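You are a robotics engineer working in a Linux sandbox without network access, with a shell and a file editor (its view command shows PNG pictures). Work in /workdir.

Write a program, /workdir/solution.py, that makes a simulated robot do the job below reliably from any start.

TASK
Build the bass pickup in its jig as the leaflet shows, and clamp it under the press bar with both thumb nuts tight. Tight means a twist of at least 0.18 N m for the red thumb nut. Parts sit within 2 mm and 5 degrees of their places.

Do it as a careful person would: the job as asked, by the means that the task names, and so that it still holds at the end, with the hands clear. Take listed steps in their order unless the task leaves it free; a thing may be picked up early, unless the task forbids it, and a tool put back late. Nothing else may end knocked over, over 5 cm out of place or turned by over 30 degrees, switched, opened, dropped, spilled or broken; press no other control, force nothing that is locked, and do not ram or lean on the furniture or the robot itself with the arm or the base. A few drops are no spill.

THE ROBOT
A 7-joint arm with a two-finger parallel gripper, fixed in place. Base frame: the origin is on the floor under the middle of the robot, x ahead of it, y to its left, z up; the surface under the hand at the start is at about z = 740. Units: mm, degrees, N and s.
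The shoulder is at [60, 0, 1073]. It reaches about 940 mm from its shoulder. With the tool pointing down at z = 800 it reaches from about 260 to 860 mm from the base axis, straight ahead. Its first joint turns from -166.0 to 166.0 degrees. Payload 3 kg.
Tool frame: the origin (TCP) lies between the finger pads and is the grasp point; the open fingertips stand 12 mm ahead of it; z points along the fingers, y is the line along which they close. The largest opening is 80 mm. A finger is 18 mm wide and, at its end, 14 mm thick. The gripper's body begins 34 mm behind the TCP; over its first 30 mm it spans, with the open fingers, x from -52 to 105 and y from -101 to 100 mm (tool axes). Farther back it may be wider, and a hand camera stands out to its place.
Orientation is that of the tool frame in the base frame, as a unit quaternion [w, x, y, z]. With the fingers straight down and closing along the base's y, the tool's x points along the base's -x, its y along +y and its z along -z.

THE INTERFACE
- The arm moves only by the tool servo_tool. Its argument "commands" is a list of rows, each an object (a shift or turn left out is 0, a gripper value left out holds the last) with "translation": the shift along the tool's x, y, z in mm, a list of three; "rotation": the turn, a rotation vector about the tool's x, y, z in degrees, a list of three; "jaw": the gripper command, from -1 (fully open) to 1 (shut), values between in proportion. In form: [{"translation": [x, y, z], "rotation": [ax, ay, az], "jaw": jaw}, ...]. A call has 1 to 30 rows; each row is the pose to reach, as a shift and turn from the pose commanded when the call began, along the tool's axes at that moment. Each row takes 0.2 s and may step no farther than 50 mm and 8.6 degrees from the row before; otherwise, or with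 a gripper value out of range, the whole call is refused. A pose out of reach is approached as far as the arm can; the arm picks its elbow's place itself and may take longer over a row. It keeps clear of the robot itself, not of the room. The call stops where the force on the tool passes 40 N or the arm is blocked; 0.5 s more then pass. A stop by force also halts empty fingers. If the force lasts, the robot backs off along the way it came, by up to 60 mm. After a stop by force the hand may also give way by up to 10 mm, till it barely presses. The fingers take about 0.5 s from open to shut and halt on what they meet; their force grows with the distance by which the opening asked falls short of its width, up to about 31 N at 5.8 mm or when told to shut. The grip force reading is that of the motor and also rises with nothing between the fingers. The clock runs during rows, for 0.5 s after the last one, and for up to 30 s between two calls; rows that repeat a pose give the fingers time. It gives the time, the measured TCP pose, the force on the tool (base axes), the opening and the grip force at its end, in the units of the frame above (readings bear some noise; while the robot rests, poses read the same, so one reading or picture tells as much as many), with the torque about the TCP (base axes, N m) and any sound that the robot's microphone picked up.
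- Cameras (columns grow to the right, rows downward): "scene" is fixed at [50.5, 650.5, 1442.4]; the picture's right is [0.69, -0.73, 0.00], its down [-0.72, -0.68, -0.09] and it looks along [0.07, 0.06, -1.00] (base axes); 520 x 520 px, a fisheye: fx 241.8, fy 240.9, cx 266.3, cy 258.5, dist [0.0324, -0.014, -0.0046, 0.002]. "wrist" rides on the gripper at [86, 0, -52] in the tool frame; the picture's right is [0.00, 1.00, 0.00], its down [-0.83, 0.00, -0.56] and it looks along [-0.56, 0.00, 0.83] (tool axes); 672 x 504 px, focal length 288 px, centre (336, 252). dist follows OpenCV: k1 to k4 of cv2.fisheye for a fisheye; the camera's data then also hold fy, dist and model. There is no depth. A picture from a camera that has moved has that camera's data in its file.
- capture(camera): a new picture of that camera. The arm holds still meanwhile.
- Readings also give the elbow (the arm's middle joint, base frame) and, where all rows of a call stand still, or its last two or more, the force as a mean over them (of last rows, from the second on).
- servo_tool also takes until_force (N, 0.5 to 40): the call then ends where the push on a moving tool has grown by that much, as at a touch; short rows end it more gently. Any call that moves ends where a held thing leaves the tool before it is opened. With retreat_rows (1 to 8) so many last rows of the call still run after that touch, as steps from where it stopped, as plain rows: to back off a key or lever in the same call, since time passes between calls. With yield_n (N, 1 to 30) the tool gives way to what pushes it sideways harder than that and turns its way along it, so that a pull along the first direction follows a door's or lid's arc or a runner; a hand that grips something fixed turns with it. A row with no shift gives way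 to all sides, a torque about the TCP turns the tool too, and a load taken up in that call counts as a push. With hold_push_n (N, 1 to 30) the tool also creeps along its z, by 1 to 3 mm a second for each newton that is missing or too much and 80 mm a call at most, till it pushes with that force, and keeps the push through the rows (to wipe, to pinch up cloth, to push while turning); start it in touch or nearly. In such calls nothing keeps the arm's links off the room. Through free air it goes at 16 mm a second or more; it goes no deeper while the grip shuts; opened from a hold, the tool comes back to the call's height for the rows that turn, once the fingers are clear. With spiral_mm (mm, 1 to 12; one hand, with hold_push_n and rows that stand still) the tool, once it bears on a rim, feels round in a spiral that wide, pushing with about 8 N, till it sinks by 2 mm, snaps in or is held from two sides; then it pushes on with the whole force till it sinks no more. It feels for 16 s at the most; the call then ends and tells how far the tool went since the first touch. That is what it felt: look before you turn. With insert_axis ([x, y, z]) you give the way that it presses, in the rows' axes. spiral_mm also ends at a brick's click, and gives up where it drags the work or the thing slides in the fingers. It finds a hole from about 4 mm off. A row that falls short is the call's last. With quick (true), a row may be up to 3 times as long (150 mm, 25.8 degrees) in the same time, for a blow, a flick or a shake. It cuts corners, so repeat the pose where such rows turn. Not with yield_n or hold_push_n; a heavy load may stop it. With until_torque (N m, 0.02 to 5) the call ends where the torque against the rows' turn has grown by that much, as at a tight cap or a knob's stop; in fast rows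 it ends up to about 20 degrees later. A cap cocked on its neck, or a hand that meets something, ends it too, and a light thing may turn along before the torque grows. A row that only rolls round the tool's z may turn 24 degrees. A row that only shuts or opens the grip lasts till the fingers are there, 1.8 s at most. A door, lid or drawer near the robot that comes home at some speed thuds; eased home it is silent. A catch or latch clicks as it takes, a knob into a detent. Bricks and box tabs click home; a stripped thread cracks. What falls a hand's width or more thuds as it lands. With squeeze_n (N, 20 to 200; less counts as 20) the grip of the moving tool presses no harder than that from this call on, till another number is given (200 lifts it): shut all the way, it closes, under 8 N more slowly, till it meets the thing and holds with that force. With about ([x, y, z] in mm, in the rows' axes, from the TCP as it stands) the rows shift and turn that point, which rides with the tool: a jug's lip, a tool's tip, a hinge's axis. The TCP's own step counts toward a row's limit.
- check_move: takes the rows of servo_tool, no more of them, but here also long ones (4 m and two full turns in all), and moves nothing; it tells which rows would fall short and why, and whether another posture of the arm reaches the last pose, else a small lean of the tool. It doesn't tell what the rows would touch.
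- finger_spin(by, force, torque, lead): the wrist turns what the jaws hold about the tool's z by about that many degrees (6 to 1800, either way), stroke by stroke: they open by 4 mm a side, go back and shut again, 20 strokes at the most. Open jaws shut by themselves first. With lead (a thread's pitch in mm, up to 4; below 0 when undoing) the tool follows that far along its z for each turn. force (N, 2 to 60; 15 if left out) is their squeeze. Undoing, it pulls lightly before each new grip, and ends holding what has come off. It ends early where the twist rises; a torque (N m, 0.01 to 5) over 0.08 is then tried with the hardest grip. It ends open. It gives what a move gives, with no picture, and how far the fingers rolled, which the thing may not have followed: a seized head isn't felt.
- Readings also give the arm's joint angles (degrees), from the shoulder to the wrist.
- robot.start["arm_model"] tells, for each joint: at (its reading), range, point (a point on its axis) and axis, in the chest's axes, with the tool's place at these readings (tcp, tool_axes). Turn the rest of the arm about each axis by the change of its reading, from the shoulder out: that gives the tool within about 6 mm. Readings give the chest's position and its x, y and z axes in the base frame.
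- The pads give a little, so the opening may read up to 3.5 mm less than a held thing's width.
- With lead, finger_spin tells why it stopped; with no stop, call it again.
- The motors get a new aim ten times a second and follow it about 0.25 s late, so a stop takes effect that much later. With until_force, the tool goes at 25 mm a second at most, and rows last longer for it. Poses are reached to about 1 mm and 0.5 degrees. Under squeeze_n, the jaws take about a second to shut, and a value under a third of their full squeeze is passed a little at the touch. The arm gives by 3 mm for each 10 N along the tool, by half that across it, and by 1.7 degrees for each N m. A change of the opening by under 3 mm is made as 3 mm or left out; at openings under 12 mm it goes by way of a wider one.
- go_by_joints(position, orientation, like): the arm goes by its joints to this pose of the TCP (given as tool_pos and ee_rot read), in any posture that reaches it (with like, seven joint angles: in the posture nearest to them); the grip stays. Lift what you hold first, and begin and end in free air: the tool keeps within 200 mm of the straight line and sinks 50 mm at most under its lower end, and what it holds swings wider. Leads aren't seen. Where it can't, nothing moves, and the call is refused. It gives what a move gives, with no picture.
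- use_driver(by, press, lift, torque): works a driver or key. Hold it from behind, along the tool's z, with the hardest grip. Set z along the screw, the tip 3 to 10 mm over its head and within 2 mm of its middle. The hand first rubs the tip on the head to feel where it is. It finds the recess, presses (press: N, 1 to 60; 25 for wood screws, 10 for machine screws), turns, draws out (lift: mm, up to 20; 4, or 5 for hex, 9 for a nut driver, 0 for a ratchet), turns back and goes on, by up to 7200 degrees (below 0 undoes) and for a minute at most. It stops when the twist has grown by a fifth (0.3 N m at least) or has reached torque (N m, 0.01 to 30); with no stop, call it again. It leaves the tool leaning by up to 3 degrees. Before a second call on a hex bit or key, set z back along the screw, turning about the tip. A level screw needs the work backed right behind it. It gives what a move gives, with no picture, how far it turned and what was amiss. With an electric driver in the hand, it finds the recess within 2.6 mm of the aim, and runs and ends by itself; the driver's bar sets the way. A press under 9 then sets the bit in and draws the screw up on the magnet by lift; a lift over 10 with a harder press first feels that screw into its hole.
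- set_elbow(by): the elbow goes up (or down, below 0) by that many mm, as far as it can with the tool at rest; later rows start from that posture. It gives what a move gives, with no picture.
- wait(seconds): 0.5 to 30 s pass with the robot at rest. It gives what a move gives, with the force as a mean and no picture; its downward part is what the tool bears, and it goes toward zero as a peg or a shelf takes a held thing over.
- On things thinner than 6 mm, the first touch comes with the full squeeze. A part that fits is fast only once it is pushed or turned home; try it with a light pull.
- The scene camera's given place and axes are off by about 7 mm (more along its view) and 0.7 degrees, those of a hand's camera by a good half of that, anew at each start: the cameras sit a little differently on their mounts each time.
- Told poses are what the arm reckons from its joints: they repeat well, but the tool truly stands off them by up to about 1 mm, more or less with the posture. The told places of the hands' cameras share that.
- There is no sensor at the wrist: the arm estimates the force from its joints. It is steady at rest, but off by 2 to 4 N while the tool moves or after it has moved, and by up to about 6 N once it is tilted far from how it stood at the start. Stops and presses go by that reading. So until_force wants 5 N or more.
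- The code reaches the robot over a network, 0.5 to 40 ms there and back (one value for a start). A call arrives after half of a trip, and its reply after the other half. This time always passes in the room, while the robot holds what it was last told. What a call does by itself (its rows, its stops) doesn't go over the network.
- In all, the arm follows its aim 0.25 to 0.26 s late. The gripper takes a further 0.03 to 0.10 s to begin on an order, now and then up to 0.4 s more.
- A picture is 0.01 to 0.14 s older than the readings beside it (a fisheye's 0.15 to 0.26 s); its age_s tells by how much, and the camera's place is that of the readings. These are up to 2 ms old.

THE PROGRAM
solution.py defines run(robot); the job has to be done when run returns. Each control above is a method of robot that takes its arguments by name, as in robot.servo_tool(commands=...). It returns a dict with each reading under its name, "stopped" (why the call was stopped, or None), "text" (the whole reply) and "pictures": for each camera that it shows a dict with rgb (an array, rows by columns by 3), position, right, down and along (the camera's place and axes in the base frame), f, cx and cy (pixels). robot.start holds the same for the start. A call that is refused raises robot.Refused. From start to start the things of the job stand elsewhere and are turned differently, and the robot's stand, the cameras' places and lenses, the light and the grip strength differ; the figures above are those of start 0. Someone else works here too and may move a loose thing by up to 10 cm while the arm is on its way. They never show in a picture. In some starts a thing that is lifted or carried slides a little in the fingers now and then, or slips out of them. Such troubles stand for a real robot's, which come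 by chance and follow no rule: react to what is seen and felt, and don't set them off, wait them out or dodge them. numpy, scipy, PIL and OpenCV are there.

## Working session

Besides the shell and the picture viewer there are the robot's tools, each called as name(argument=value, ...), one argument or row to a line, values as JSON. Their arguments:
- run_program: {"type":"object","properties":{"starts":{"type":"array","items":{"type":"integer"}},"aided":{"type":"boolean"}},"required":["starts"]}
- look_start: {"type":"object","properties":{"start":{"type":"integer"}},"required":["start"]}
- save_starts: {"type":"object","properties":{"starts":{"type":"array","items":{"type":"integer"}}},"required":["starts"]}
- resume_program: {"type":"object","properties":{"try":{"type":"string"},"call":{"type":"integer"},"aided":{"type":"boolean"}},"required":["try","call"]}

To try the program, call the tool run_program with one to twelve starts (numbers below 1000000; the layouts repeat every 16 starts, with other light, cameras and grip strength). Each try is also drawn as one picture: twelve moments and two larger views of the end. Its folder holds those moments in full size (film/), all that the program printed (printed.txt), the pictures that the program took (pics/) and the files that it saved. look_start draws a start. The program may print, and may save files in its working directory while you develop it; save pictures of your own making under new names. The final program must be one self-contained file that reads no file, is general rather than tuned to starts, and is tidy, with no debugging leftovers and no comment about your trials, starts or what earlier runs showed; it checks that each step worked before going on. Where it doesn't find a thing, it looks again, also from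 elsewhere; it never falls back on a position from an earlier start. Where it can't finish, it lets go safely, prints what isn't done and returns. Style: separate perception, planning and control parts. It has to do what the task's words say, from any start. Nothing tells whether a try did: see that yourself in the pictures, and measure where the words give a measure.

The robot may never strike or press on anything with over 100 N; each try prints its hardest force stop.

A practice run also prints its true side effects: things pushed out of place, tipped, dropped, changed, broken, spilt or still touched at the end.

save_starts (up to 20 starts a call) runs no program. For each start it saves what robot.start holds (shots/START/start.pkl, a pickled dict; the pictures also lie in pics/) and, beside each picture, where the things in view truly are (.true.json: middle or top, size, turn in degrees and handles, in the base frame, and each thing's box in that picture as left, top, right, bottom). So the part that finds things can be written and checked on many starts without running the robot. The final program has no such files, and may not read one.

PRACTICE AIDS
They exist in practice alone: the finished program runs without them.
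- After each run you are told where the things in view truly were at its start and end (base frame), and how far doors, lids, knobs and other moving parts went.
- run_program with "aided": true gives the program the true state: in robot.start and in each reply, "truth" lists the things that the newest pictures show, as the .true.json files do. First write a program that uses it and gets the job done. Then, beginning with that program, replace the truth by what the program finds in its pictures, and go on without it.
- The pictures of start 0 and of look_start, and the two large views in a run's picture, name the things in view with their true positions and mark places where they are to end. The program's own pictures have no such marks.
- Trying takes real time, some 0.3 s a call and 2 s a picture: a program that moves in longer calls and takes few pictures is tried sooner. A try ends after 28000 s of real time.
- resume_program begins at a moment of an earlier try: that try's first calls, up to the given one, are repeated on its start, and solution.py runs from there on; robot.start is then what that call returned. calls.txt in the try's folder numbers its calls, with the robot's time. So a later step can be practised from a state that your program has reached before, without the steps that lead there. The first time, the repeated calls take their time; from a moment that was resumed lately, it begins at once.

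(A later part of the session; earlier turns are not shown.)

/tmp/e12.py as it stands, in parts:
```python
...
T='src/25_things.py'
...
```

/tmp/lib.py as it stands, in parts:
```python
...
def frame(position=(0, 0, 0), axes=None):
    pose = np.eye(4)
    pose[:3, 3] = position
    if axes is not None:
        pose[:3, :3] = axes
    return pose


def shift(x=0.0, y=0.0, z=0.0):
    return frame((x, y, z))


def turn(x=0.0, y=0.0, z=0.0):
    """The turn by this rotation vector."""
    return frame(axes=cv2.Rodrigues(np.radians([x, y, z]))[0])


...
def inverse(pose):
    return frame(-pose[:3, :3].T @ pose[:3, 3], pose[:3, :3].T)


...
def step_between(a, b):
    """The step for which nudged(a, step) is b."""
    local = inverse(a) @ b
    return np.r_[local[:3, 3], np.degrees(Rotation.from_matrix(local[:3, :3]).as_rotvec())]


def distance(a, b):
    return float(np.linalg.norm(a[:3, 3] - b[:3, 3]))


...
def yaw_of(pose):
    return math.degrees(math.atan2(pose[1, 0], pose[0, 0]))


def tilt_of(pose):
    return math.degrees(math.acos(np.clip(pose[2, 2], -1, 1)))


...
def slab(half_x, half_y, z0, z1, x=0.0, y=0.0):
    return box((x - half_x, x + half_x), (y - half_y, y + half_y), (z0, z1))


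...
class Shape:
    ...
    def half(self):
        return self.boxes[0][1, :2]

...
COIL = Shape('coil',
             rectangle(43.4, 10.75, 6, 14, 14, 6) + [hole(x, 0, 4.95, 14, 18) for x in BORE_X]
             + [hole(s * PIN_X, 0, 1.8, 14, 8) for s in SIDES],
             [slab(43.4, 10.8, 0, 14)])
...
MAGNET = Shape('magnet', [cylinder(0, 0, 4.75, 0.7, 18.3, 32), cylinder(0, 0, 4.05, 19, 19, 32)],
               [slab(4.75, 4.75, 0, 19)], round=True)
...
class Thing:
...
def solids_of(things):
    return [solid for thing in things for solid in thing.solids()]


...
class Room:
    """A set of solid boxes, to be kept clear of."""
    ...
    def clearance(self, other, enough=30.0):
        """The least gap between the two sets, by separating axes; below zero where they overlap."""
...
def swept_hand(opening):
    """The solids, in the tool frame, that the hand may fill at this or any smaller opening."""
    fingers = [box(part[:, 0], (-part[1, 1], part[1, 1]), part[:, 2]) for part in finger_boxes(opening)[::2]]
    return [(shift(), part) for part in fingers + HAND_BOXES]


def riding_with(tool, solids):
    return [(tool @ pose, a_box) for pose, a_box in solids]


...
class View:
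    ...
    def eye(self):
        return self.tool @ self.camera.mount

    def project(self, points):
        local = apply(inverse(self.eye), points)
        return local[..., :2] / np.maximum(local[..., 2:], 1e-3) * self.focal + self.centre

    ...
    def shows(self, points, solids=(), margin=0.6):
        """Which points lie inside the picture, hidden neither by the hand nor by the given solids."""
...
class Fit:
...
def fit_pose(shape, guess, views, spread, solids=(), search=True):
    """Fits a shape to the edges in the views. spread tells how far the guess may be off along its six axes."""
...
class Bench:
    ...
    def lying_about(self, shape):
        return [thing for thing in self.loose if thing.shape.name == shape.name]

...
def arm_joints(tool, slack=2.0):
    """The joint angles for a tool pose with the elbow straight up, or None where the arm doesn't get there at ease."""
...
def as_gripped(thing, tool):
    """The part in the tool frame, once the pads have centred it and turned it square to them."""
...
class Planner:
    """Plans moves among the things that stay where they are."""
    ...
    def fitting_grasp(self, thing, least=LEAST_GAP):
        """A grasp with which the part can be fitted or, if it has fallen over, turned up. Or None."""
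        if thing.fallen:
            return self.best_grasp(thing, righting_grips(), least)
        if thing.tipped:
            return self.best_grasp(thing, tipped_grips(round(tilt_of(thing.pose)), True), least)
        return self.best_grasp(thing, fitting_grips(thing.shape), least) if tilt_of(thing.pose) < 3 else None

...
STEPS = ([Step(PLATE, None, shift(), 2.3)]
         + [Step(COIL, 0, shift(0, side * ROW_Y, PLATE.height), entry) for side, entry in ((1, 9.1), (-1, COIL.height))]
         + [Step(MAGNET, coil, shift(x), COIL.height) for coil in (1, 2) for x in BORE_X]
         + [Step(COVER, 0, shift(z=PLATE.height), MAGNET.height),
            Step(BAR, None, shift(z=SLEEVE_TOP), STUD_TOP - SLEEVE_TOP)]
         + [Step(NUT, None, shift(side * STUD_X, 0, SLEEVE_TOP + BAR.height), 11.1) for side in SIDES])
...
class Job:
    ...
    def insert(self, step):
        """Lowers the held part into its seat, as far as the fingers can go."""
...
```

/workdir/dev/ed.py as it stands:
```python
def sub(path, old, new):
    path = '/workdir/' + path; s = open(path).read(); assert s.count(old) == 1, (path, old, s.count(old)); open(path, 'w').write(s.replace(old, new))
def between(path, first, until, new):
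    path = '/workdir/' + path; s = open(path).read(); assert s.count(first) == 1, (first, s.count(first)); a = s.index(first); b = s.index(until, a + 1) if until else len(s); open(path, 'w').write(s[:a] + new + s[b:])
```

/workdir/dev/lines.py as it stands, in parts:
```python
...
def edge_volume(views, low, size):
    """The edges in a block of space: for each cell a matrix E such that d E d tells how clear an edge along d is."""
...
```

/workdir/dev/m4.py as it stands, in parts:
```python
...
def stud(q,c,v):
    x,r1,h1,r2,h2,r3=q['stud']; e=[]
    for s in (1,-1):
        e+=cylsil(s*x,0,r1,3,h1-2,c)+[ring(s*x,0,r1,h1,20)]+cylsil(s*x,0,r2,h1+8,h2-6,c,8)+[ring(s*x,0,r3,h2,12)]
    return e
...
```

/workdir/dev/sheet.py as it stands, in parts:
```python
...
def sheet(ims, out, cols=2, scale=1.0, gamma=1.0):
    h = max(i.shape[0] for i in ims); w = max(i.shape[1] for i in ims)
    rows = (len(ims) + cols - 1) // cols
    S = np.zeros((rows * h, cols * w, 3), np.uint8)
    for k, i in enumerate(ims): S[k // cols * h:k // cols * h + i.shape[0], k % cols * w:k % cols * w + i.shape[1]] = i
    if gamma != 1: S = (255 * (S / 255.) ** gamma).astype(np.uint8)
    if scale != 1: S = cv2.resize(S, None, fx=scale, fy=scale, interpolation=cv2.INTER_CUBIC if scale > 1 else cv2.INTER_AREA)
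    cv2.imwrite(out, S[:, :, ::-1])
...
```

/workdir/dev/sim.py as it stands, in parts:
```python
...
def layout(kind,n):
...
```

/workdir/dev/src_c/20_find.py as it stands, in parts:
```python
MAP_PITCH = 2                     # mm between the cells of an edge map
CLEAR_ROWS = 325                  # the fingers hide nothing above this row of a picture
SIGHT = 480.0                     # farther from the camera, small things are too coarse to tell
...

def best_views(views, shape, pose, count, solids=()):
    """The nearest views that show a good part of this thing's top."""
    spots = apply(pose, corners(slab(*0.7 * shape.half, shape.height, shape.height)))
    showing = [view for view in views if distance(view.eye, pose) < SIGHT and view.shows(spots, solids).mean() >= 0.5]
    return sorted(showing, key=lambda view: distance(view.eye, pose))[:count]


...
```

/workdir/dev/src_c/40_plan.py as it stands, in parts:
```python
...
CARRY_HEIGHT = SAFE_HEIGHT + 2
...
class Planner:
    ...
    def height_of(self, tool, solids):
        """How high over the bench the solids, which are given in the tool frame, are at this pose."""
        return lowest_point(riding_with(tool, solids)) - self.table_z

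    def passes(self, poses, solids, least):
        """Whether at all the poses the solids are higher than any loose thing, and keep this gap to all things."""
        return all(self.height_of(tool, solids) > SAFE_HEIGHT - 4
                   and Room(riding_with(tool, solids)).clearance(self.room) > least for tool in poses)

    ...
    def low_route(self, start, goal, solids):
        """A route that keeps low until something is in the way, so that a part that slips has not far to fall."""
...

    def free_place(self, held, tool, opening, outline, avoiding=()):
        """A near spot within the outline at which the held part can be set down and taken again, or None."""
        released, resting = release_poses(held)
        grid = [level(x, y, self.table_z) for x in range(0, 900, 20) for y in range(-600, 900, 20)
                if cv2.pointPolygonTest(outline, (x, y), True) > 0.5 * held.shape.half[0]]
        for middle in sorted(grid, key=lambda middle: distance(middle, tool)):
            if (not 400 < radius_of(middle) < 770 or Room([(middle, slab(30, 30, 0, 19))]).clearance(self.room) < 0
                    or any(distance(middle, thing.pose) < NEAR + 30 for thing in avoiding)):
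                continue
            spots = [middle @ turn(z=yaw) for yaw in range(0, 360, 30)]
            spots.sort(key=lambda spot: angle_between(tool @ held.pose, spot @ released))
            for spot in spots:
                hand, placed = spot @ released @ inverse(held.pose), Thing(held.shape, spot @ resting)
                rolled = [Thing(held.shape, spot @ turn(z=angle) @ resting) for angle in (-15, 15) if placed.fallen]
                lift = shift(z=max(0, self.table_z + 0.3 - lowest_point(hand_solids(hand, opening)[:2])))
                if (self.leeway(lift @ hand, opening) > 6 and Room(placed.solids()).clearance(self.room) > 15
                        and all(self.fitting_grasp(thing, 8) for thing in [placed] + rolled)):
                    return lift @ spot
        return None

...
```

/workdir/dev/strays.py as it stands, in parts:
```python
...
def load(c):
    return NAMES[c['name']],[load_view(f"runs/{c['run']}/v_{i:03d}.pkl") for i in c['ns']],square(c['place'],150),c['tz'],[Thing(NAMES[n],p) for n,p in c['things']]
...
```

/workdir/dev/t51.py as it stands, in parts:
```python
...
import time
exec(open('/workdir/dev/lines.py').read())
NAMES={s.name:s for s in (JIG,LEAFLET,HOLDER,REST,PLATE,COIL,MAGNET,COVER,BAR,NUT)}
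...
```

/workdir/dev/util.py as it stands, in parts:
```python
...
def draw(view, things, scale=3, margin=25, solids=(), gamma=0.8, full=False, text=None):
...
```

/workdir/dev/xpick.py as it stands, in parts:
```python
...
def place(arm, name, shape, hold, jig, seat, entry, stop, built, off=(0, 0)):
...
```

```bash
cd /workdir && python3 - <<'E'
import sys; sys.path.insert(0,'/workdir/dev')
from ed import *
sub('src/20_find.py', '''def best_views(views, shape, pose, count, solids=()):''', '''def edge_volume(views, cells):
    """The edges in space: for each cell the terms of a matrix E such that d E d tells how clear an edge along d is."""
    total = 0.0
    for view in views:
        tones = np.log(cv2.GaussianBlur(view.image, (0, 0), 0.8) + 25)
        slope = cv2.Sobel(tones, -1, 1, 0, scale=1 / 8) + 1j * cv2.Sobel(tones, -1, 0, 1, scale=1 / 8)
        doubled = ndimage.gaussian_filter((slope ** 2).sum(2) / ((np.abs(slope) ** 2).sum(2) + 0.05 ** 2), 1.3)
        pixels, (right, down, ahead) = view.project(cells), view.eye[:3, :3].T
        seen = ndimage.map_coordinates(doubled, pixels.T[::-1], order=1) * view.shows(cells)
        flow = right + 1j * down - np.outer((pixels - view.centre) @ (1, 1j) / view.focal, ahead)
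        total -= np.einsum('n,ni,nj->ijn', seen.conj(), flow, flow).real
    return np.float32(total / len(views)).reshape(9, -1)


def likely_slants(shape, views, area, table_z):
    """The poses in the area, level or aslant, at which the outline of a long part's top matches the views best."""
    size = (*np.int32((area[1] - area[0]) / CELL_PITCH), SLANT_LAYERS)
    cells = np.r_[area[0], table_z] + CELL_PITCH * np.indices(size).reshape(3, -1).T
    volume, strides = edge_volume(views, cells), (size[1] * size[2], size[2], 1)
    sides = [np.vstack([wall.xy[::2] for wall in shape.walls[k:4:2]]) for k in (0, 1)]
    step, found = math.degrees(8 / shape.half[0]), []
    for yaw, pitch, roll in itertools.product(np.arange(0, 180, step), step * np.arange(-4, 5), range(-60, 61, 12)):
        axes, score = (turn(z=yaw) @ turn(y=pitch) @ turn(x=roll))[:3, :3], 0.0
        for along, spots in zip(axes.T, sides):
            clear = np.tile(np.float32(np.outer(along, along)).ravel() @ volume, 2)
            for first in np.int64(np.rint(spots @ axes.T[:2] / CELL_PITCH)) @ strides % len(cells):
                score += clear[first:first + len(cells)]
        top = frame(cells[score.argmax()], axes)
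        found.append((score.max() / sum(map(len, sides)), top @ shift(z=-shape.walls[0].z1)))
    return sorted(found, key=lambda hit: -hit[0])


def best_views(views, shape, pose, count, solids=()):''')
sub('src/20_find.py', '''CLEAR_ROWS = 325 ''', '''CELL_PITCH = 3.0                  # and of an edge volume
SLANT_LAYERS = 26                 # the height of that volume, in cells
CLEAR_ROWS = 325 ''')
E
grep -l "STRAY" runs/*/log.txt | wc -l; grep -h "STRAY" runs/*/log.txt | grep -v "magnet\|thumb" | wc -l;  grep  "STRAY" runs/*/log.txt | grep -v "magnet\|thumb" | sed 's/runs.//; s/.log.txt: *//' | cut -c1-130 | head -60
```

```text
24
23
020_start1STRAY baseplate [39, 40, 41, 42] baseplate@[686.  251.4 758. ]/y48/t4 3s
020_start1STRAY baseplate [53, 54, 55, 56] baseplate@[695.1 212.7 754.1]/y8/t16 3s
020_start1STRAY cover [136, 137, 138, 139] None 4s
020_start17STRAY cover [251, 252, 253, 254] cover@[644.2 258.  785. ]/y81/t15 4s
020_start2STRAY cover [188, 189, 190, 191] None 4s
020_start3STRAY coil [52, 53, 54, 55] None 3s
020_start8STRAY coil [61, 62, 63, 64] None 3s
021_start10STRAY baseplate [46, 47, 48, 49] baseplate@[699.6 264.3 754.8]/y123/t0 3s
021_start17STRAY cover [218, 219, 220, 221] None 3s
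021_start17STRAY cover [240, 241, 242, 243] None 3s
021_start17STRAY cover [244, 245, 246, 247] None 3s
021_start17STRAY cover [248, 249, 250, 251] None 3s
021_start17STRAY cover [269, 270, 271, 272] None 3s
021_start17STRAY cover [273, 274, 275, 276] None 2s
021_start17STRAY cover [277, 278, 279, 280] None 3s
021_start5STRAY cover [165, 166, 167, 168] None 3s
021_start5STRAY cover [187, 188, 189, 190] None 3s
021_start5STRAY cover [191, 192, 193, 194] None 3s
021_start5STRAY cover [195, 196, 197, 198] None 3s
021_start5STRAY cover [216, 217, 218, 219] None 3s
021_start5STRAY cover [220, 221, 222, 223] None 3s
021_start5STRAY cover [224, 225, 226, 227] None 2s
024_start118STRAY baseplate [28, 29, 30, 31] baseplate@[633.7 333.9 751.3]/y124/t13 3s
```

```bash
cd /workdir && (time python3 dev/strays.py $(grep -l STRAY runs/*/log.txt | sed 's/runs.//; s/.log.txt//') > /tmp/strays.txt) 2>&1 | tail -3; cp /tmp/strays.pkl dev/strays_old.pkl; wc -l /tmp/strays.txt; cat > dev/t52.py <<'E'
import sys; sys.path.insert(0,'dev')
from strays import *
cs=pickle.load(open('dev/strays_old.pkl','rb')); ims=[]
for i,c in enumerate(cs):
    if c['name'] in ('magnet','thumb nut') or i%2!=int(sys.argv[1]): continue
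    if c['run'] in('021_start17','021_start5') and c['ns'][0]>245 or c['ns'][0] in (216,220,224,195): continue
    shape,views,area,tz,things=load(c); t=time.time(); things=[x for x in things if x.shape.name!=shape.name or shape is COIL]
    hits=likely_slants(shape,views,area,tz); dt=time.time()-t; solids=solids_of(things); room=Room(solids); out=[]
    crown=slab(5,5,shape.height-0.5,shape.height)
    for s,g in [h for h in hits if Room([(h[1],crown)]).clearance(room)>-3][:20]:
        f=fit_pose(shape,g,best_views(views,shape,g,4,solids),(1.5,1.5,2.5,5,4,2),solids)
        if Room([(f.pose,crown)]).clearance(room)>0.5: out.append((s+f.quality,s,f))
    m_,s,f=max(out,key=lambda o:o[0],default=(0,0,Fit(shift())))
    print(i,c['run'],c['name'],c['told'][:48],f'| {dt:.0f}s s{s:.2f} q{f.quality:.2f}',f.pose[:3,3],round(yaw_of(f.pose)),round(tilt_of(f.pose)),flush=True)
    cv2.imwrite(f'/tmp/st_{i:03d}.png',draw(views[1],[(shape,f.pose)],1,full=True,text=f'{i} s{s:.2f} q{f.quality:.2f}')[:340,100:580,::-1])
E
rm -f /tmp/st_*.png; export OMP_NUM_THREADS=1; (python3 dev/t52.py 0 & python3 dev/t52.py 1; wait) | sort -n
```

```text
real	4m44.159s
user	6m30.490s
sys	0m4.110s
109 /tmp/strays.txt
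0 020_start1 baseplate baseplate@[686.  251.4 758. ]/y48/t4 3s | 7s s0.59 q0.85 [686. 252. 758.] 48 5
1 020_start1 baseplate baseplate@[695.1 212.7 754.1]/y8/t16 3s | 7s s0.53 q0.90 [695. 213. 754.] 8 16
2 020_start1 cover None 4s | 6s s0.00 q0.00 [0. 0. 0.] 0 0
15 020_start17 cover cover@[644.2 258.  785. ]/y81/t15 4s | 6s s0.48 q0.82 [644. 258. 785.] 81 15
16 020_start2 cover None 4s | 6s s0.65 q0.58 [755. 275. 726.] 117 4
17 020_start3 coil None 3s | 6s s0.29 q0.80 [430. 513. 741.] 73 3
20 020_start8 coil None 3s | 6s s0.38 q0.41 [631. 346. 755.] 88 49
29 021_start10 baseplate baseplate@[699.6 264.3 754.8]/y123/t0 3s | 7s s0.62 q0.97 [700. 264. 755.] 123 0
37 021_start17 cover None 3s | 6s s0.00 q0.00 [0. 0. 0.] 0 0
38 021_start17 cover None 3s | 5s s0.00 q0.00 [0. 0. 0.] 0 0
39 021_start17 cover None 3s | 6s s0.36 q0.23 [597.  -6. 770.] 89 60
46 021_start5 cover None 3s | 5s s0.65 q0.46 [456. 480. 727.] 144 4
47 021_start5 cover None 3s | 6s s0.00 q0.00 [0. 0. 0.] 0 0
48 021_start5 cover None 3s | 5s s0.33 q0.26 [733. 289. 771.] 140 62
60 024_start118 baseplate baseplate@[633.7 333.9 751.3]/y124/t13 3s | 6s s0.55 q0.89 [634. 334. 752.] 123 15
```

```bash
cd /workdir && python3 dev/sheet.py /tmp/st_002.png /tmp/st_015.png /tmp/st_016.png /tmp/st_017.png /tmp/st_020.png /tmp/st_037.png /tmp/st_046.png /tmp/st_001.png /tmp/st_060.png -c 3 -o view/a.png
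```

```text
(no output)
```

View /workdir/view/a.png

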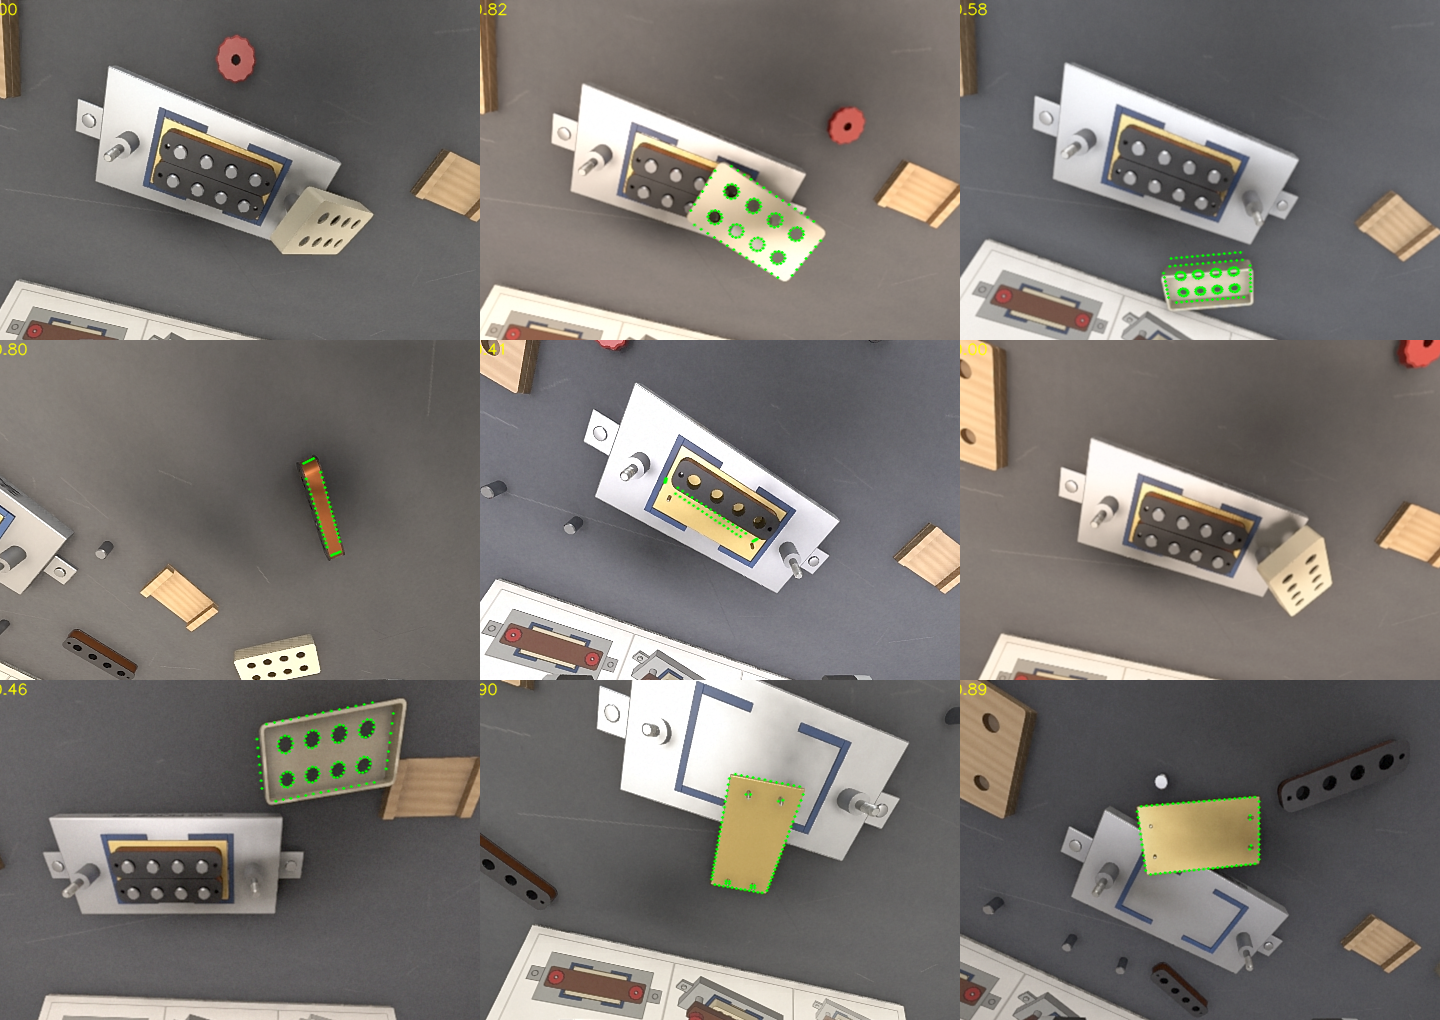

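```bash
cd /workdir && python3 - <<'E'
import sys; sys.path.insert(0,'/workdir/dev')
from ed import *
sub('src/40_plan.py', '''    def free_place(self, held,''', '''    def hazard(self, poses, held):
        """How badly the held part could land from these poses: the higher the worse, and worse on other things."""
        heights = [self.height_of(tool, held.solids()) for tool in poses]
        landed = [Room(riding_with(shift(z=-height) @ tool, held.solids())) for height, tool in zip(heights, poses)]
        return sum(heights) + 60 * sum(place.clearance(self.room) < 0 for place in landed)

    def route_to_seat(self, start, goal, hand, held):
        """The least hazardous low route to the jig: straight, or in across a long side, which passes over no stud."""
        solids = hand + held.solids()
        routes = [self.low_route(start, goal, solids)]
        for aside in (95, -95, 140, -140):
            stop = goal @ shift(y=aside)
            stop = shift(z=CARRY_HEIGHT - self.height_of(stop, solids)) @ stop
            if arm_joints(stop) is not None and self.passes([stop], solids, 7):
                legs = self.low_route(start, stop, solids), self.low_route(stop, goal, solids)
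                routes.append(legs[0] + legs[1] if all(legs) else None)
        return min((poses for poses in routes if poses is not None), key=lambda poses: self.hazard(poses, held),
                   default=None)

    def free_place(self, held,''')
E
sed -n 50,80p dev/sim.py; cat dev/top.py
```

```text
                break
            spot=P.free_place(held,at,mv.grasp.opening+3,outline,[] if th.shape is shape else b.lying_about(shape))
            if spot is None: return False,msg+['NOPLACE '+tag]
            rel,rest=release_poses(held); goal=shift(z=8)@spot@rel@inverse(held.pose)
            if P.low_route(at,goal,swept_hand(2*th.shape.half[1])+held.solids()) is None: return False,msg+['NOROUTE place '+tag]
            b.loose.append(Thing(th.shape,level(*spot[:2,3],tz,yaw_of(spot))@rest)); at=shift(z=20)@goal; msg.append(f'move {tag}'+'X'*bool(held_crosswise(held)))
        else: return False,msg+['LOOP '+shape.name]
    return True,msg
if __name__=='__main__':
    for n in (range(int(sys.argv[2]),int(sys.argv[3])) if len(sys.argv)==4 else map(int,sys.argv[2].split(','))):
        b=layout(sys.argv[1],n); t0=time.time(); ok,msg=play(b); print(n,n%16,'ok ' if ok else 'BAD',f'{time.time()-t0:.0f}s','; '.join(msg),flush=True)
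        if not ok: pickle.dump([(t.shape.name,t.pose) for t in b.things()],open(f'/tmp/bad_{sys.argv[1]}{n}.pkl','wb'))
import sys; sys.path.insert(0,'/workdir/dev')
import numpy as np, cv2, lib
def top(things, extra=(), centre=None, half=330, scale=1.2, text=''):
    c=things[0].pose[:2,3] if centre is None else np.array(centre); n=int(2*half*scale)
    im=np.full((n,n,3),40,np.uint8)
    px=lambda p: np.c_[(c[1]-p[:,1]+half)*scale,(c[0]-p[:,0]+half)*scale].astype(np.int32)
    for t in things:
        for pose,b in t.solids():
            cv2.polylines(im,[cv2.convexHull(px(lib.apply(pose,lib.corners(b))))],True,(255,255,255) if t.shape in lib.PARTS else (255,160,80),1)
        cv2.putText(im,t.shape.name[:4],tuple(map(int,px(t.pose[None,:3,3])[0])),0,0.35,(0,255,255),1)
    for pts,col in extra: cv2.polylines(im,[px(np.array(pts))],False,col,1)
    for r in (400,775,840):
        cv2.polylines(im,[px(np.array([lib.around_base(a,r,0) for a in range(-60,100,2)]))],False,(90,90,90),1)
    cv2.putText(im,text,(4,14),0,0.5,(0,255,0),1)
    return im
```

```bash
cd /workdir && cat > dev/t53.py <<'E'
import sys; sys.path.insert(0,'dev')
from sim import *
ims=[]
for n in map(int,sys.argv[1].split(',')):
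    b=layout('real',n); things0=list(b.things()); paths=[]; row=[]; T=0; unease=0
    for step in STEPS:
        seat=(b.jig if step.base is None else b.built[step.base]).pose@step.seat
        ws=sorted(b.lying_about(step.shape),key=lambda t:distance(t.pose,b.jig.pose)); th=ws[0]
        g=Planner(b.things(th),b.table_z).fitting_grasp(th); b.loose.remove(th)
        if g:
            tool=th.pose@g.tool; held=as_gripped(th,tool); P=Planner(b.things(),b.table_z); at=shift(z=29)@tool
            goal=seat@shift(z=step.entry+8.5)@inverse(held.pose); hand=swept_hand(2*step.shape.half[1])
            old=P.low_route(at,goal,hand+held.solids()); t0=time.time(); new=P.route_to_seat(at,goal,hand,held); T=max(T,time.time()-t0)
            H=lambda w:max(P.height_of(p,held.solids()) for p in w)
            on=lambda w:sum(Room(riding_with(shift(z=-P.height_of(p,held.solids()))@p,held.solids())).clearance(Room(b.jig.solids()))<0 for p in w)
            unease+=sum(arm_joints(p,0.5) is None for p in new)-sum(arm_joints(p,0.5) is None for p in old)
            row.append(f'{step.shape.name[:3]} {H(old):.0f}/{on(old)}/{len(old)}>{H(new):.0f}/{on(new)}/{len(new)}'); paths.append(([p[:3,3] for p in [at]+new],(0,255,0) if step.shape is MAGNET else (255,80,80)))
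        b.built.append(Thing(step.shape,seat))
    print(n,f'{T:.1f}s',unease,' '.join(row),flush=True); ims.append(top(things0,paths,scale=0.7,text=str(n)))
sheet(ims,f'/tmp/routes_{sys.argv[2]}.png',cols=4)
E
export OMP_NUM_THREADS=1; (python3 dev/t53.py 0,1,2,3,4,5,6,7 a > /tmp/a.txt & python3 dev/t53.py 8,9,10,11,12,13,14,15 b > /tmp/b.txt; wait); cat /tmp/a.txt /tmp/b.txt | cut -c1-300; cp /tmp/routes_a.png view/a.png
```

```text
0 0.9s 0 coi 37/8/9>37/2/13 coi 75/9/13>75/9/13 mag 45/12/15>45/12/15 mag 45/5/9>42/2/10 mag 45/4/11>42/2/11 mag 75/7/17>75/7/17 mag 75/6/17>45/4/17 mag 75/7/19>45/4/20 mag 75/7/20>45/4/20 cov 75/6/10>47/3/9 pre 75/9/12>75/9/12 thu 75/9/22>75/9/22 thu 75/4/20>75/4/21
1 0.7s 0 bas 75/9/15>29/4/15 coi 45/6/6>45/4/8 coi 45/5/11>45/4/11 mag 45/7/9>45/7/9 mag 45/3/12>45/3/12 mag 45/7/15>45/4/18 mag 75/8/18>45/4/20 mag 75/6/18>45/3/22 mag 75/6/20>45/3/24 mag 75/8/27>45/4/27 mag 45/6/23>45/3/27 cov 75/10/19>47/6/21 thu 75/9/14>75/4/18 thu 75/3/12>75/3/12
2 0.8s 0 coi 45/6/8>45/4/12 mag 45/11/15>45/3/19 mag 75/7/9>45/3/12 mag 45/3/7>45/3/7 mag 75/8/11>45/4/14 mag 45/6/13>45/6/13 mag 75/7/18>45/4/18 mag 75/7/19>45/4/19 mag 45/5/17>45/4/19 thu 70/8/17>70/8/17 thu 75/4/18>75/4/18
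3 0.9s 0 bas 29/4/9>29/4/9 coi 75/7/17>45/4/17 mag 45/4/6>45/4/6 mag 75/7/9>42/2/9 mag 45/6/13>45/4/17 mag 75/5/8>42/2/9 mag 45/5/11>45/3/15 mag 45/5/11>45/4/12 mag 45/4/15>45/4/15 pre 75/10/13>75/4/17 thu 70/8/17>75/4/21 thu 75/4/17>75/4/17
4 0.7s 0 bas 75/9/15>29/4/13 coi 37/3/7>37/3/7 mag 45/6/9>45/4/13 mag 45/4/7>42/2/9 mag 75/11/15>75/7/19 mag 75/6/10>45/4/11 mag 45/4/10>45/4/10 mag 75/8/15>45/4/15 mag 75/9/23>45/4/24 pre 75/10/12>75/10/12 thu 75/9/21>75/4/24 thu 75/4/18>75/4/18
5 0.9s 0 bas 75/9/16>29/4/17 coi 37/2/7>37/2/7 coi 75/8/16>45/4/17 mag 45/7/11>42/2/15 mag 45/5/7>45/5/7 mag 45/5/8>45/4/10 mag 75/6/9>45/4/11 mag 45/7/8>45/7/8 mag 75/8/20>45/4/21 mag 75/9/24>45/4/29 cov 75/9/22>47/3/25 pre 75/5/15>75/4/15 thu 75/9/16>75/4/20
6 0.6s 0 bas 29/9/15>29/9/15 coi 45/6/10>45/4/14 mag 45/4/7>42/2/9 mag 45/6/11>45/6/11 mag 45/7/13>45/7/13 mag 45/5/12>45/5/12 mag 75/7/17>45/4/20 mag 75/7/21>45/4/24 mag 45/8/22>45/8/22 pre 75/7/16>75/4/18 thu 70/6/17>70/6/17 thu 75/4/17>75/4/17
7 0.5s 0 bas 75/12/22>29/4/22 coi 45/5/9>45/5/9 mag 75/8/11>42/2/15 mag 45/4/9>42/2/11 mag 75/6/12>45/4/12 mag 75/7/14>45/4/13 mag 75/8/19>45/4/21 mag 75/9/22>45/4/25 cov 75/8/15>47/3/15 thu 75/9/20>75/4/22 thu 75/4/17>75/4/17
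8 1.4s 0 bas 45/9/13>29/4/16 coi 75/8/13>45/4/15 mag 75/6/9>45/4/9 mag 45/3/8>42/2/7 mag 45/6/10>45/4/14 mag 45/7/14>42/2/15 mag 75/6/20>45/4/22 mag 75/6/21>45/4/24 mag 45/6/19>45/6/19 mag 75/9/26>45/4/28 cov 75/13/21>47/3/22 pre 75/7/23>75/7/23 thu 75/10/12>75/4/15 thu 75/3/14>75/3/14
9 1.1s 0 coi 37/5/11>37/5/11 mag 42/2/4>42/2/4 mag 45/11/19>45/4/23 mag 45/7/9>45/4/13 mag 45/4/11>42/2/12 mag 75/6/14>75/6/14 mag 75/7/17>45/4/17 mag 75/8/20>45/4/20 mag 75/8/21>45/4/22 pre 130/9/23>75/10/28 thu 75/5/11>75/4/14 thu 75/4/17>75/4/17
10 1.2s 0 bas 75/9/19>75/9/19 coi 75/13/16>45/9/22 mag 45/4/7>42/2/10 mag 45/4/7>42/2/11 mag 75/7/11>45/4/13 mag 45/3/10>42/2/9 mag 45/5/11>45/5/11 mag 75/7/19>45/4/18 mag 75/8/20>45/4/26 cov 75/10/19>47/3/23 pre 130/9/26>130/9/26 thu 75/7/14>75/7/14 thu 75/4/20>75/4/21
11 1.4s 0 coi 45/10/10>45/4/14 coi 75/12/18>75/12/18 mag 75/7/9>45/4/11 mag 45/7/11>45/4/15 mag 45/7/13>45/4/19 mag 45/7/14>45/3/17 mag 75/6/17>45/4/19 mag 75/7/21>45/4/20 mag 45/6/19>45/6/19 mag 130/7/30>75/9/37 cov 47/5/7>47/3/10 pre 75/12/12>75/12/12 thu 75/4/13>75/4/13 thu 75/4/15>75/4/15
12 0.5s 0 mag 45/8/11>45/4/15 mag 45/4/7>45/4/7 mag 45/12/17>45/4/21 mag 75/8/11>45/4/13 mag 45/6/15>45/6/15 mag 75/6/17>45/5/21 mag 75/8/20>45/4/21 mag 45/6/19>45/6/19 cov 75/10/23>47/3/25 thu 75/6/11>75/4/14 thu 75/4/11>75/4/11
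13 0.8s 0 bas 75/6/16>29/4/15 coi 45/11/14>45/4/18 mag 45/3/7>42/2/8 mag 75/7/15>45/6/23 mag 45/6/14>42/2/15 mag 45/4/14>42/2/15 mag 75/6/18>45/4/18 mag 75/7/18>45/4/18 mag 45/5/17>45/5/17 mag 45/7/24>45/4/29 pre 75/9/13>75/9/13 thu 75/14/14>75/14/14 thu 75/4/16>75/4/16
14 0.7s 0 coi 37/6/10>37/2/14 coi 75/9/13>45/7/19 mag 45/7/11>45/4/15 mag 45/7/11>42/2/15 mag 45/6/8>45/4/10 mag 45/3/8>42/2/9 mag 75/6/14>45/5/17 mag 75/8/18>45/4/21 pre 75/7/15>75/4/18 thu 70/6/9>70/6/9
15 1.0s 0 bas 75/9/12>29/4/13 coi 37/3/7>37/2/7 coi 75/11/14>42/2/14 mag 45/10/13>45/4/17 mag 45/7/8>45/3/12 mag 45/6/15>45/4/19 mag 45/7/11>45/4/15 mag 75/6/17>45/3/18 mag 75/6/18>45/3/22 mag 45/6/20>45/3/23 mag 75/8/25>45/3/30 cov 75/8/18>47/3/20 pre 75/6/20>75/6/20 thu 70/8/9>75/4/15 thu 75/4/14>
```

View /workdir/view/a.png

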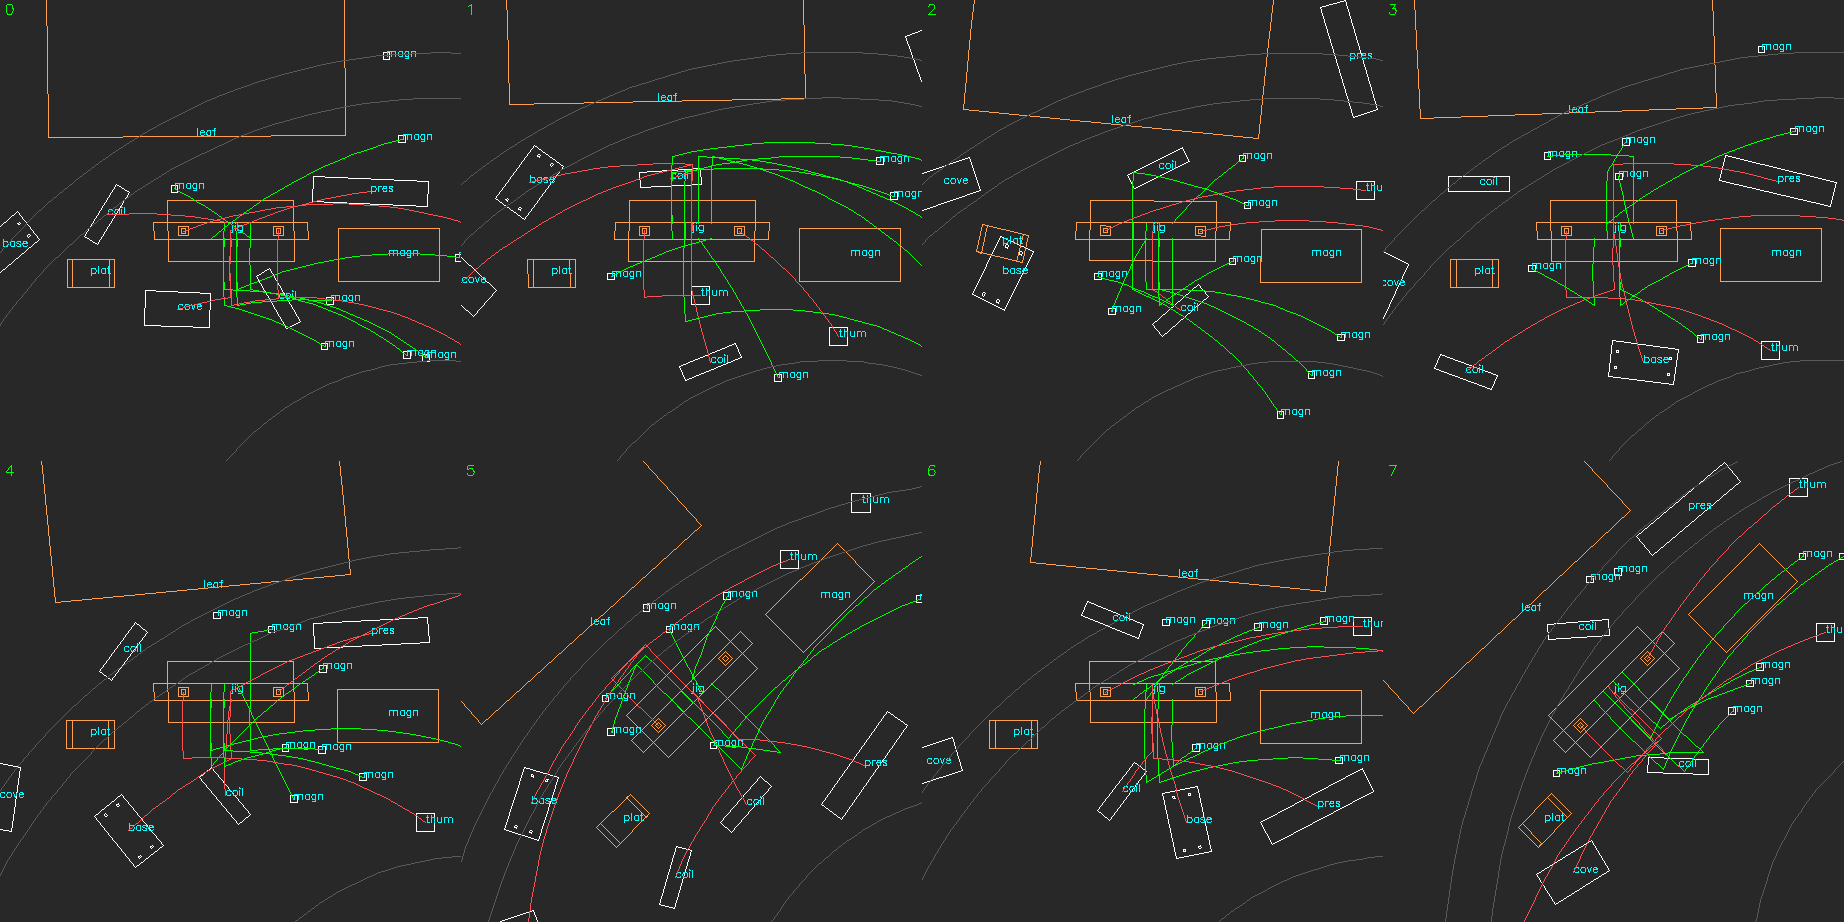

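```bash
cd /workdir && python3 - <<'E'
import sys; sys.path.insert(0,'/workdir/dev')
from ed import *
between('src/40_plan.py', '    def hazard(self, poses, held):', '    def free_place(self, held,', '''    def hazard(self, poses, held):
        """How badly the held part could land from these poses: the higher the worse, and worse on other things."""
        heights = [self.height_of(tool, held.solids()) for tool in poses]
        landed = [Room(riding_with(shift(z=-height) @ tool, held.solids())) for height, tool in zip(heights, poses)]
        return sum((height / CARRY_HEIGHT) ** 2 + 3 * (place.clearance(self.room) < 0)
                   for height, place in zip(heights, landed))

    def route_to_seat(self, start, goal, hand, held):
        """The least hazardous low route to the jig, or None. One that comes in across a long side passes no stud."""
        solids, ways = hand + held.solids(), [[]]
        for aside in (80, -80, 125, -125):
            abreast = shift(*goal[:3, 1] * (aside - step_between(goal, start)[1])) @ start
            stops = [shift(z=CARRY_HEIGHT - self.height_of(stop, solids)) @ stop
                     for stop in (abreast, goal @ shift(y=aside))]
            ways += [way for way in (stops, stops[1:])
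                     if self.passes(way, solids, 7) and all(arm_joints(stop) is not None for stop in way)]
        routes = [[self.low_route(a, b, solids) for a, b in itertools.pairwise([start, *way, goal])] for way in ways]
        routes = [sum(legs, []) for legs in routes if None not in legs]
        return min(routes, key=lambda poses: self.hazard(poses, held), default=None)

''')
E
cat dev/ed.py; export OMP_NUM_THREADS=1; sed -i "s|row.append(f'{step.shape.name\[:3\]} {H(old):.0f}/{on(old)}/{len(old)}>|row.append(f'{step.shape.name[:3]} |" dev/t53.py; (python3 dev/t53.py 0,1,2,3,4,5,6,7 a > /tmp/a.txt & python3 dev/t53.py 8,9,10,11,12,13,14,15 b > /tmp/b.txt; wait); cat /tmp/a.txt /tmp/b.txt | cut -c1-300; cp /tmp/routes_b.png view/a.png
```

```text
def sub(path, old, new):
    path = '/workdir/' + path; s = open(path).read(); assert s.count(old) == 1, (path, old, s.count(old)); open(path, 'w').write(s.replace(old, new))
def between(path, first, until, new):
    path = '/workdir/' + path; s = open(path).read(); assert s.count(first) == 1, (first, s.count(first)); a = s.index(first); b = s.index(until, a + 1) if until else len(s); open(path, 'w').write(s[:a] + new + s[b:])
0 1.3s 0 coi 37/3/13 coi 45/9/19 mag 45/4/19 mag 42/2/12 mag 42/2/13 mag 42/2/30 mag 45/4/17 mag 45/4/26 mag 45/4/21 cov 47/4/9 pre 75/4/26 thu 75/4/34 thu 75/4/22
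1 1.2s 0 bas 29/5/15 coi 37/4/6 coi 45/5/11 mag 42/2/13 mag 42/2/12 mag 45/4/18 mag 45/4/20 mag 45/3/26 mag 45/3/23 mag 45/4/27 mag 45/3/27 cov 47/4/23 thu 75/4/18 thu 75/3/12
2 1.9s 0 coi 45/5/12 mag 42/2/19 mag 42/2/12 mag 42/2/9 mag 42/2/20 mag 45/6/13 mag 45/4/18 mag 45/4/19 mag 45/4/19 thu 70/8/17 thu 75/4/29
3 1.3s 0 bas 29/4/9 coi 45/5/17 mag 45/4/6 mag 42/2/12 mag 45/4/17 mag 42/2/11 mag 45/3/15 mag 45/4/12 mag 45/4/15 pre 75/5/17 thu 75/4/21 thu 75/4/17
4 1.2s 0 bas 29/5/13 coi 37/3/7 mag 45/4/13 mag 42/2/11 mag 42/2/24 mag 45/4/11 mag 45/4/10 mag 45/4/15 mag 45/4/28 pre 75/5/16 thu 75/4/24 thu 75/4/18
5 1.2s 0 bas 29/5/17 coi 37/2/7 coi 45/5/17 mag 42/2/15 mag 45/4/11 mag 45/4/10 mag 42/2/18 mag 45/3/12 mag 45/4/21 mag 45/3/27 cov 47/5/25 pre 75/5/16 thu 75/4/20
6 1.1s 0 bas 29/9/15 coi 45/5/14 mag 42/2/11 mag 45/4/15 mag 42/2/27 mag 45/5/12 mag 45/4/20 mag 45/4/29 mag 45/6/29 pre 75/4/20 thu 70/6/17 thu 75/4/17
7 0.7s 0 bas 29/5/22 coi 45/5/9 mag 42/2/15 mag 42/2/11 mag 45/4/12 mag 45/4/14 mag 45/4/25 mag 45/4/26 cov 47/4/15 thu 75/4/23 thu 75/4/17
8 1.8s 0 bas 29/5/16 coi 45/5/15 mag 45/4/9 mag 42/2/9 mag 45/4/14 mag 42/2/17 mag 45/4/22 mag 45/3/24 mag 45/3/24 mag 45/3/29 cov 47/4/22 pre 75/5/29 thu 75/4/16 thu 75/3/14
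9 2.2s 0 coi 37/5/11 mag 42/2/4 mag 45/4/23 mag 45/4/13 mag 42/2/13 mag 45/7/21 mag 45/4/18 mag 45/4/22 mag 45/4/27 pre 75/6/36 thu 75/4/14 thu 75/4/17
10 3.1s 0 bas 29/10/27 coi 45/9/23 mag 42/2/10 mag 42/2/11 mag 45/4/13 mag 42/2/9 mag 45/5/11 mag 45/4/18 mag 45/4/29 cov 47/9/20 pre 75/7/37 thu 75/4/21 thu 75/4/22
11 2.9s 0 coi 37/4/12 coi 42/3/18 mag 45/4/11 mag 45/4/15 mag 45/4/17 mag 45/3/17 mag 45/4/25 mag 45/4/21 mag 45/3/25 mag 45/4/39 cov 47/4/10 pre 75/5/16 thu 75/4/13 thu 75/4/15
12 1.0s 0 mag 45/4/15 mag 42/2/11 mag 45/4/21 mag 45/4/13 mag 45/6/15 mag 45/4/27 mag 45/4/20 mag 45/6/19 cov 47/4/25 thu 75/4/14 thu 75/4/11
13 1.1s 0 bas 29/5/15 coi 45/5/18 mag 42/2/10 mag 45/4/16 mag 42/2/17 mag 42/2/16 mag 45/4/18 mag 45/4/18 mag 45/5/17 mag 45/4/29 pre 75/4/27 thu 75/14/14 thu 75/4/16
14 1.0s 0 coi 37/3/14 coi 42/3/13 mag 45/4/15 mag 42/2/15 mag 42/3/19 mag 42/2/9 mag 45/3/16 mag 45/3/22 pre 75/5/17 thu 70/6/9
15 1.3s 0 bas 29/5/13 coi 37/3/7 coi 42/3/17 mag 45/4/17 mag 42/2/12 mag 45/4/19 mag 45/4/19 mag 45/3/18 mag 45/3/22 mag 45/3/23 mag 45/3/29 cov 47/4/20 pre 75/5/25 thu 70/8/9 thu 75/4/14
```

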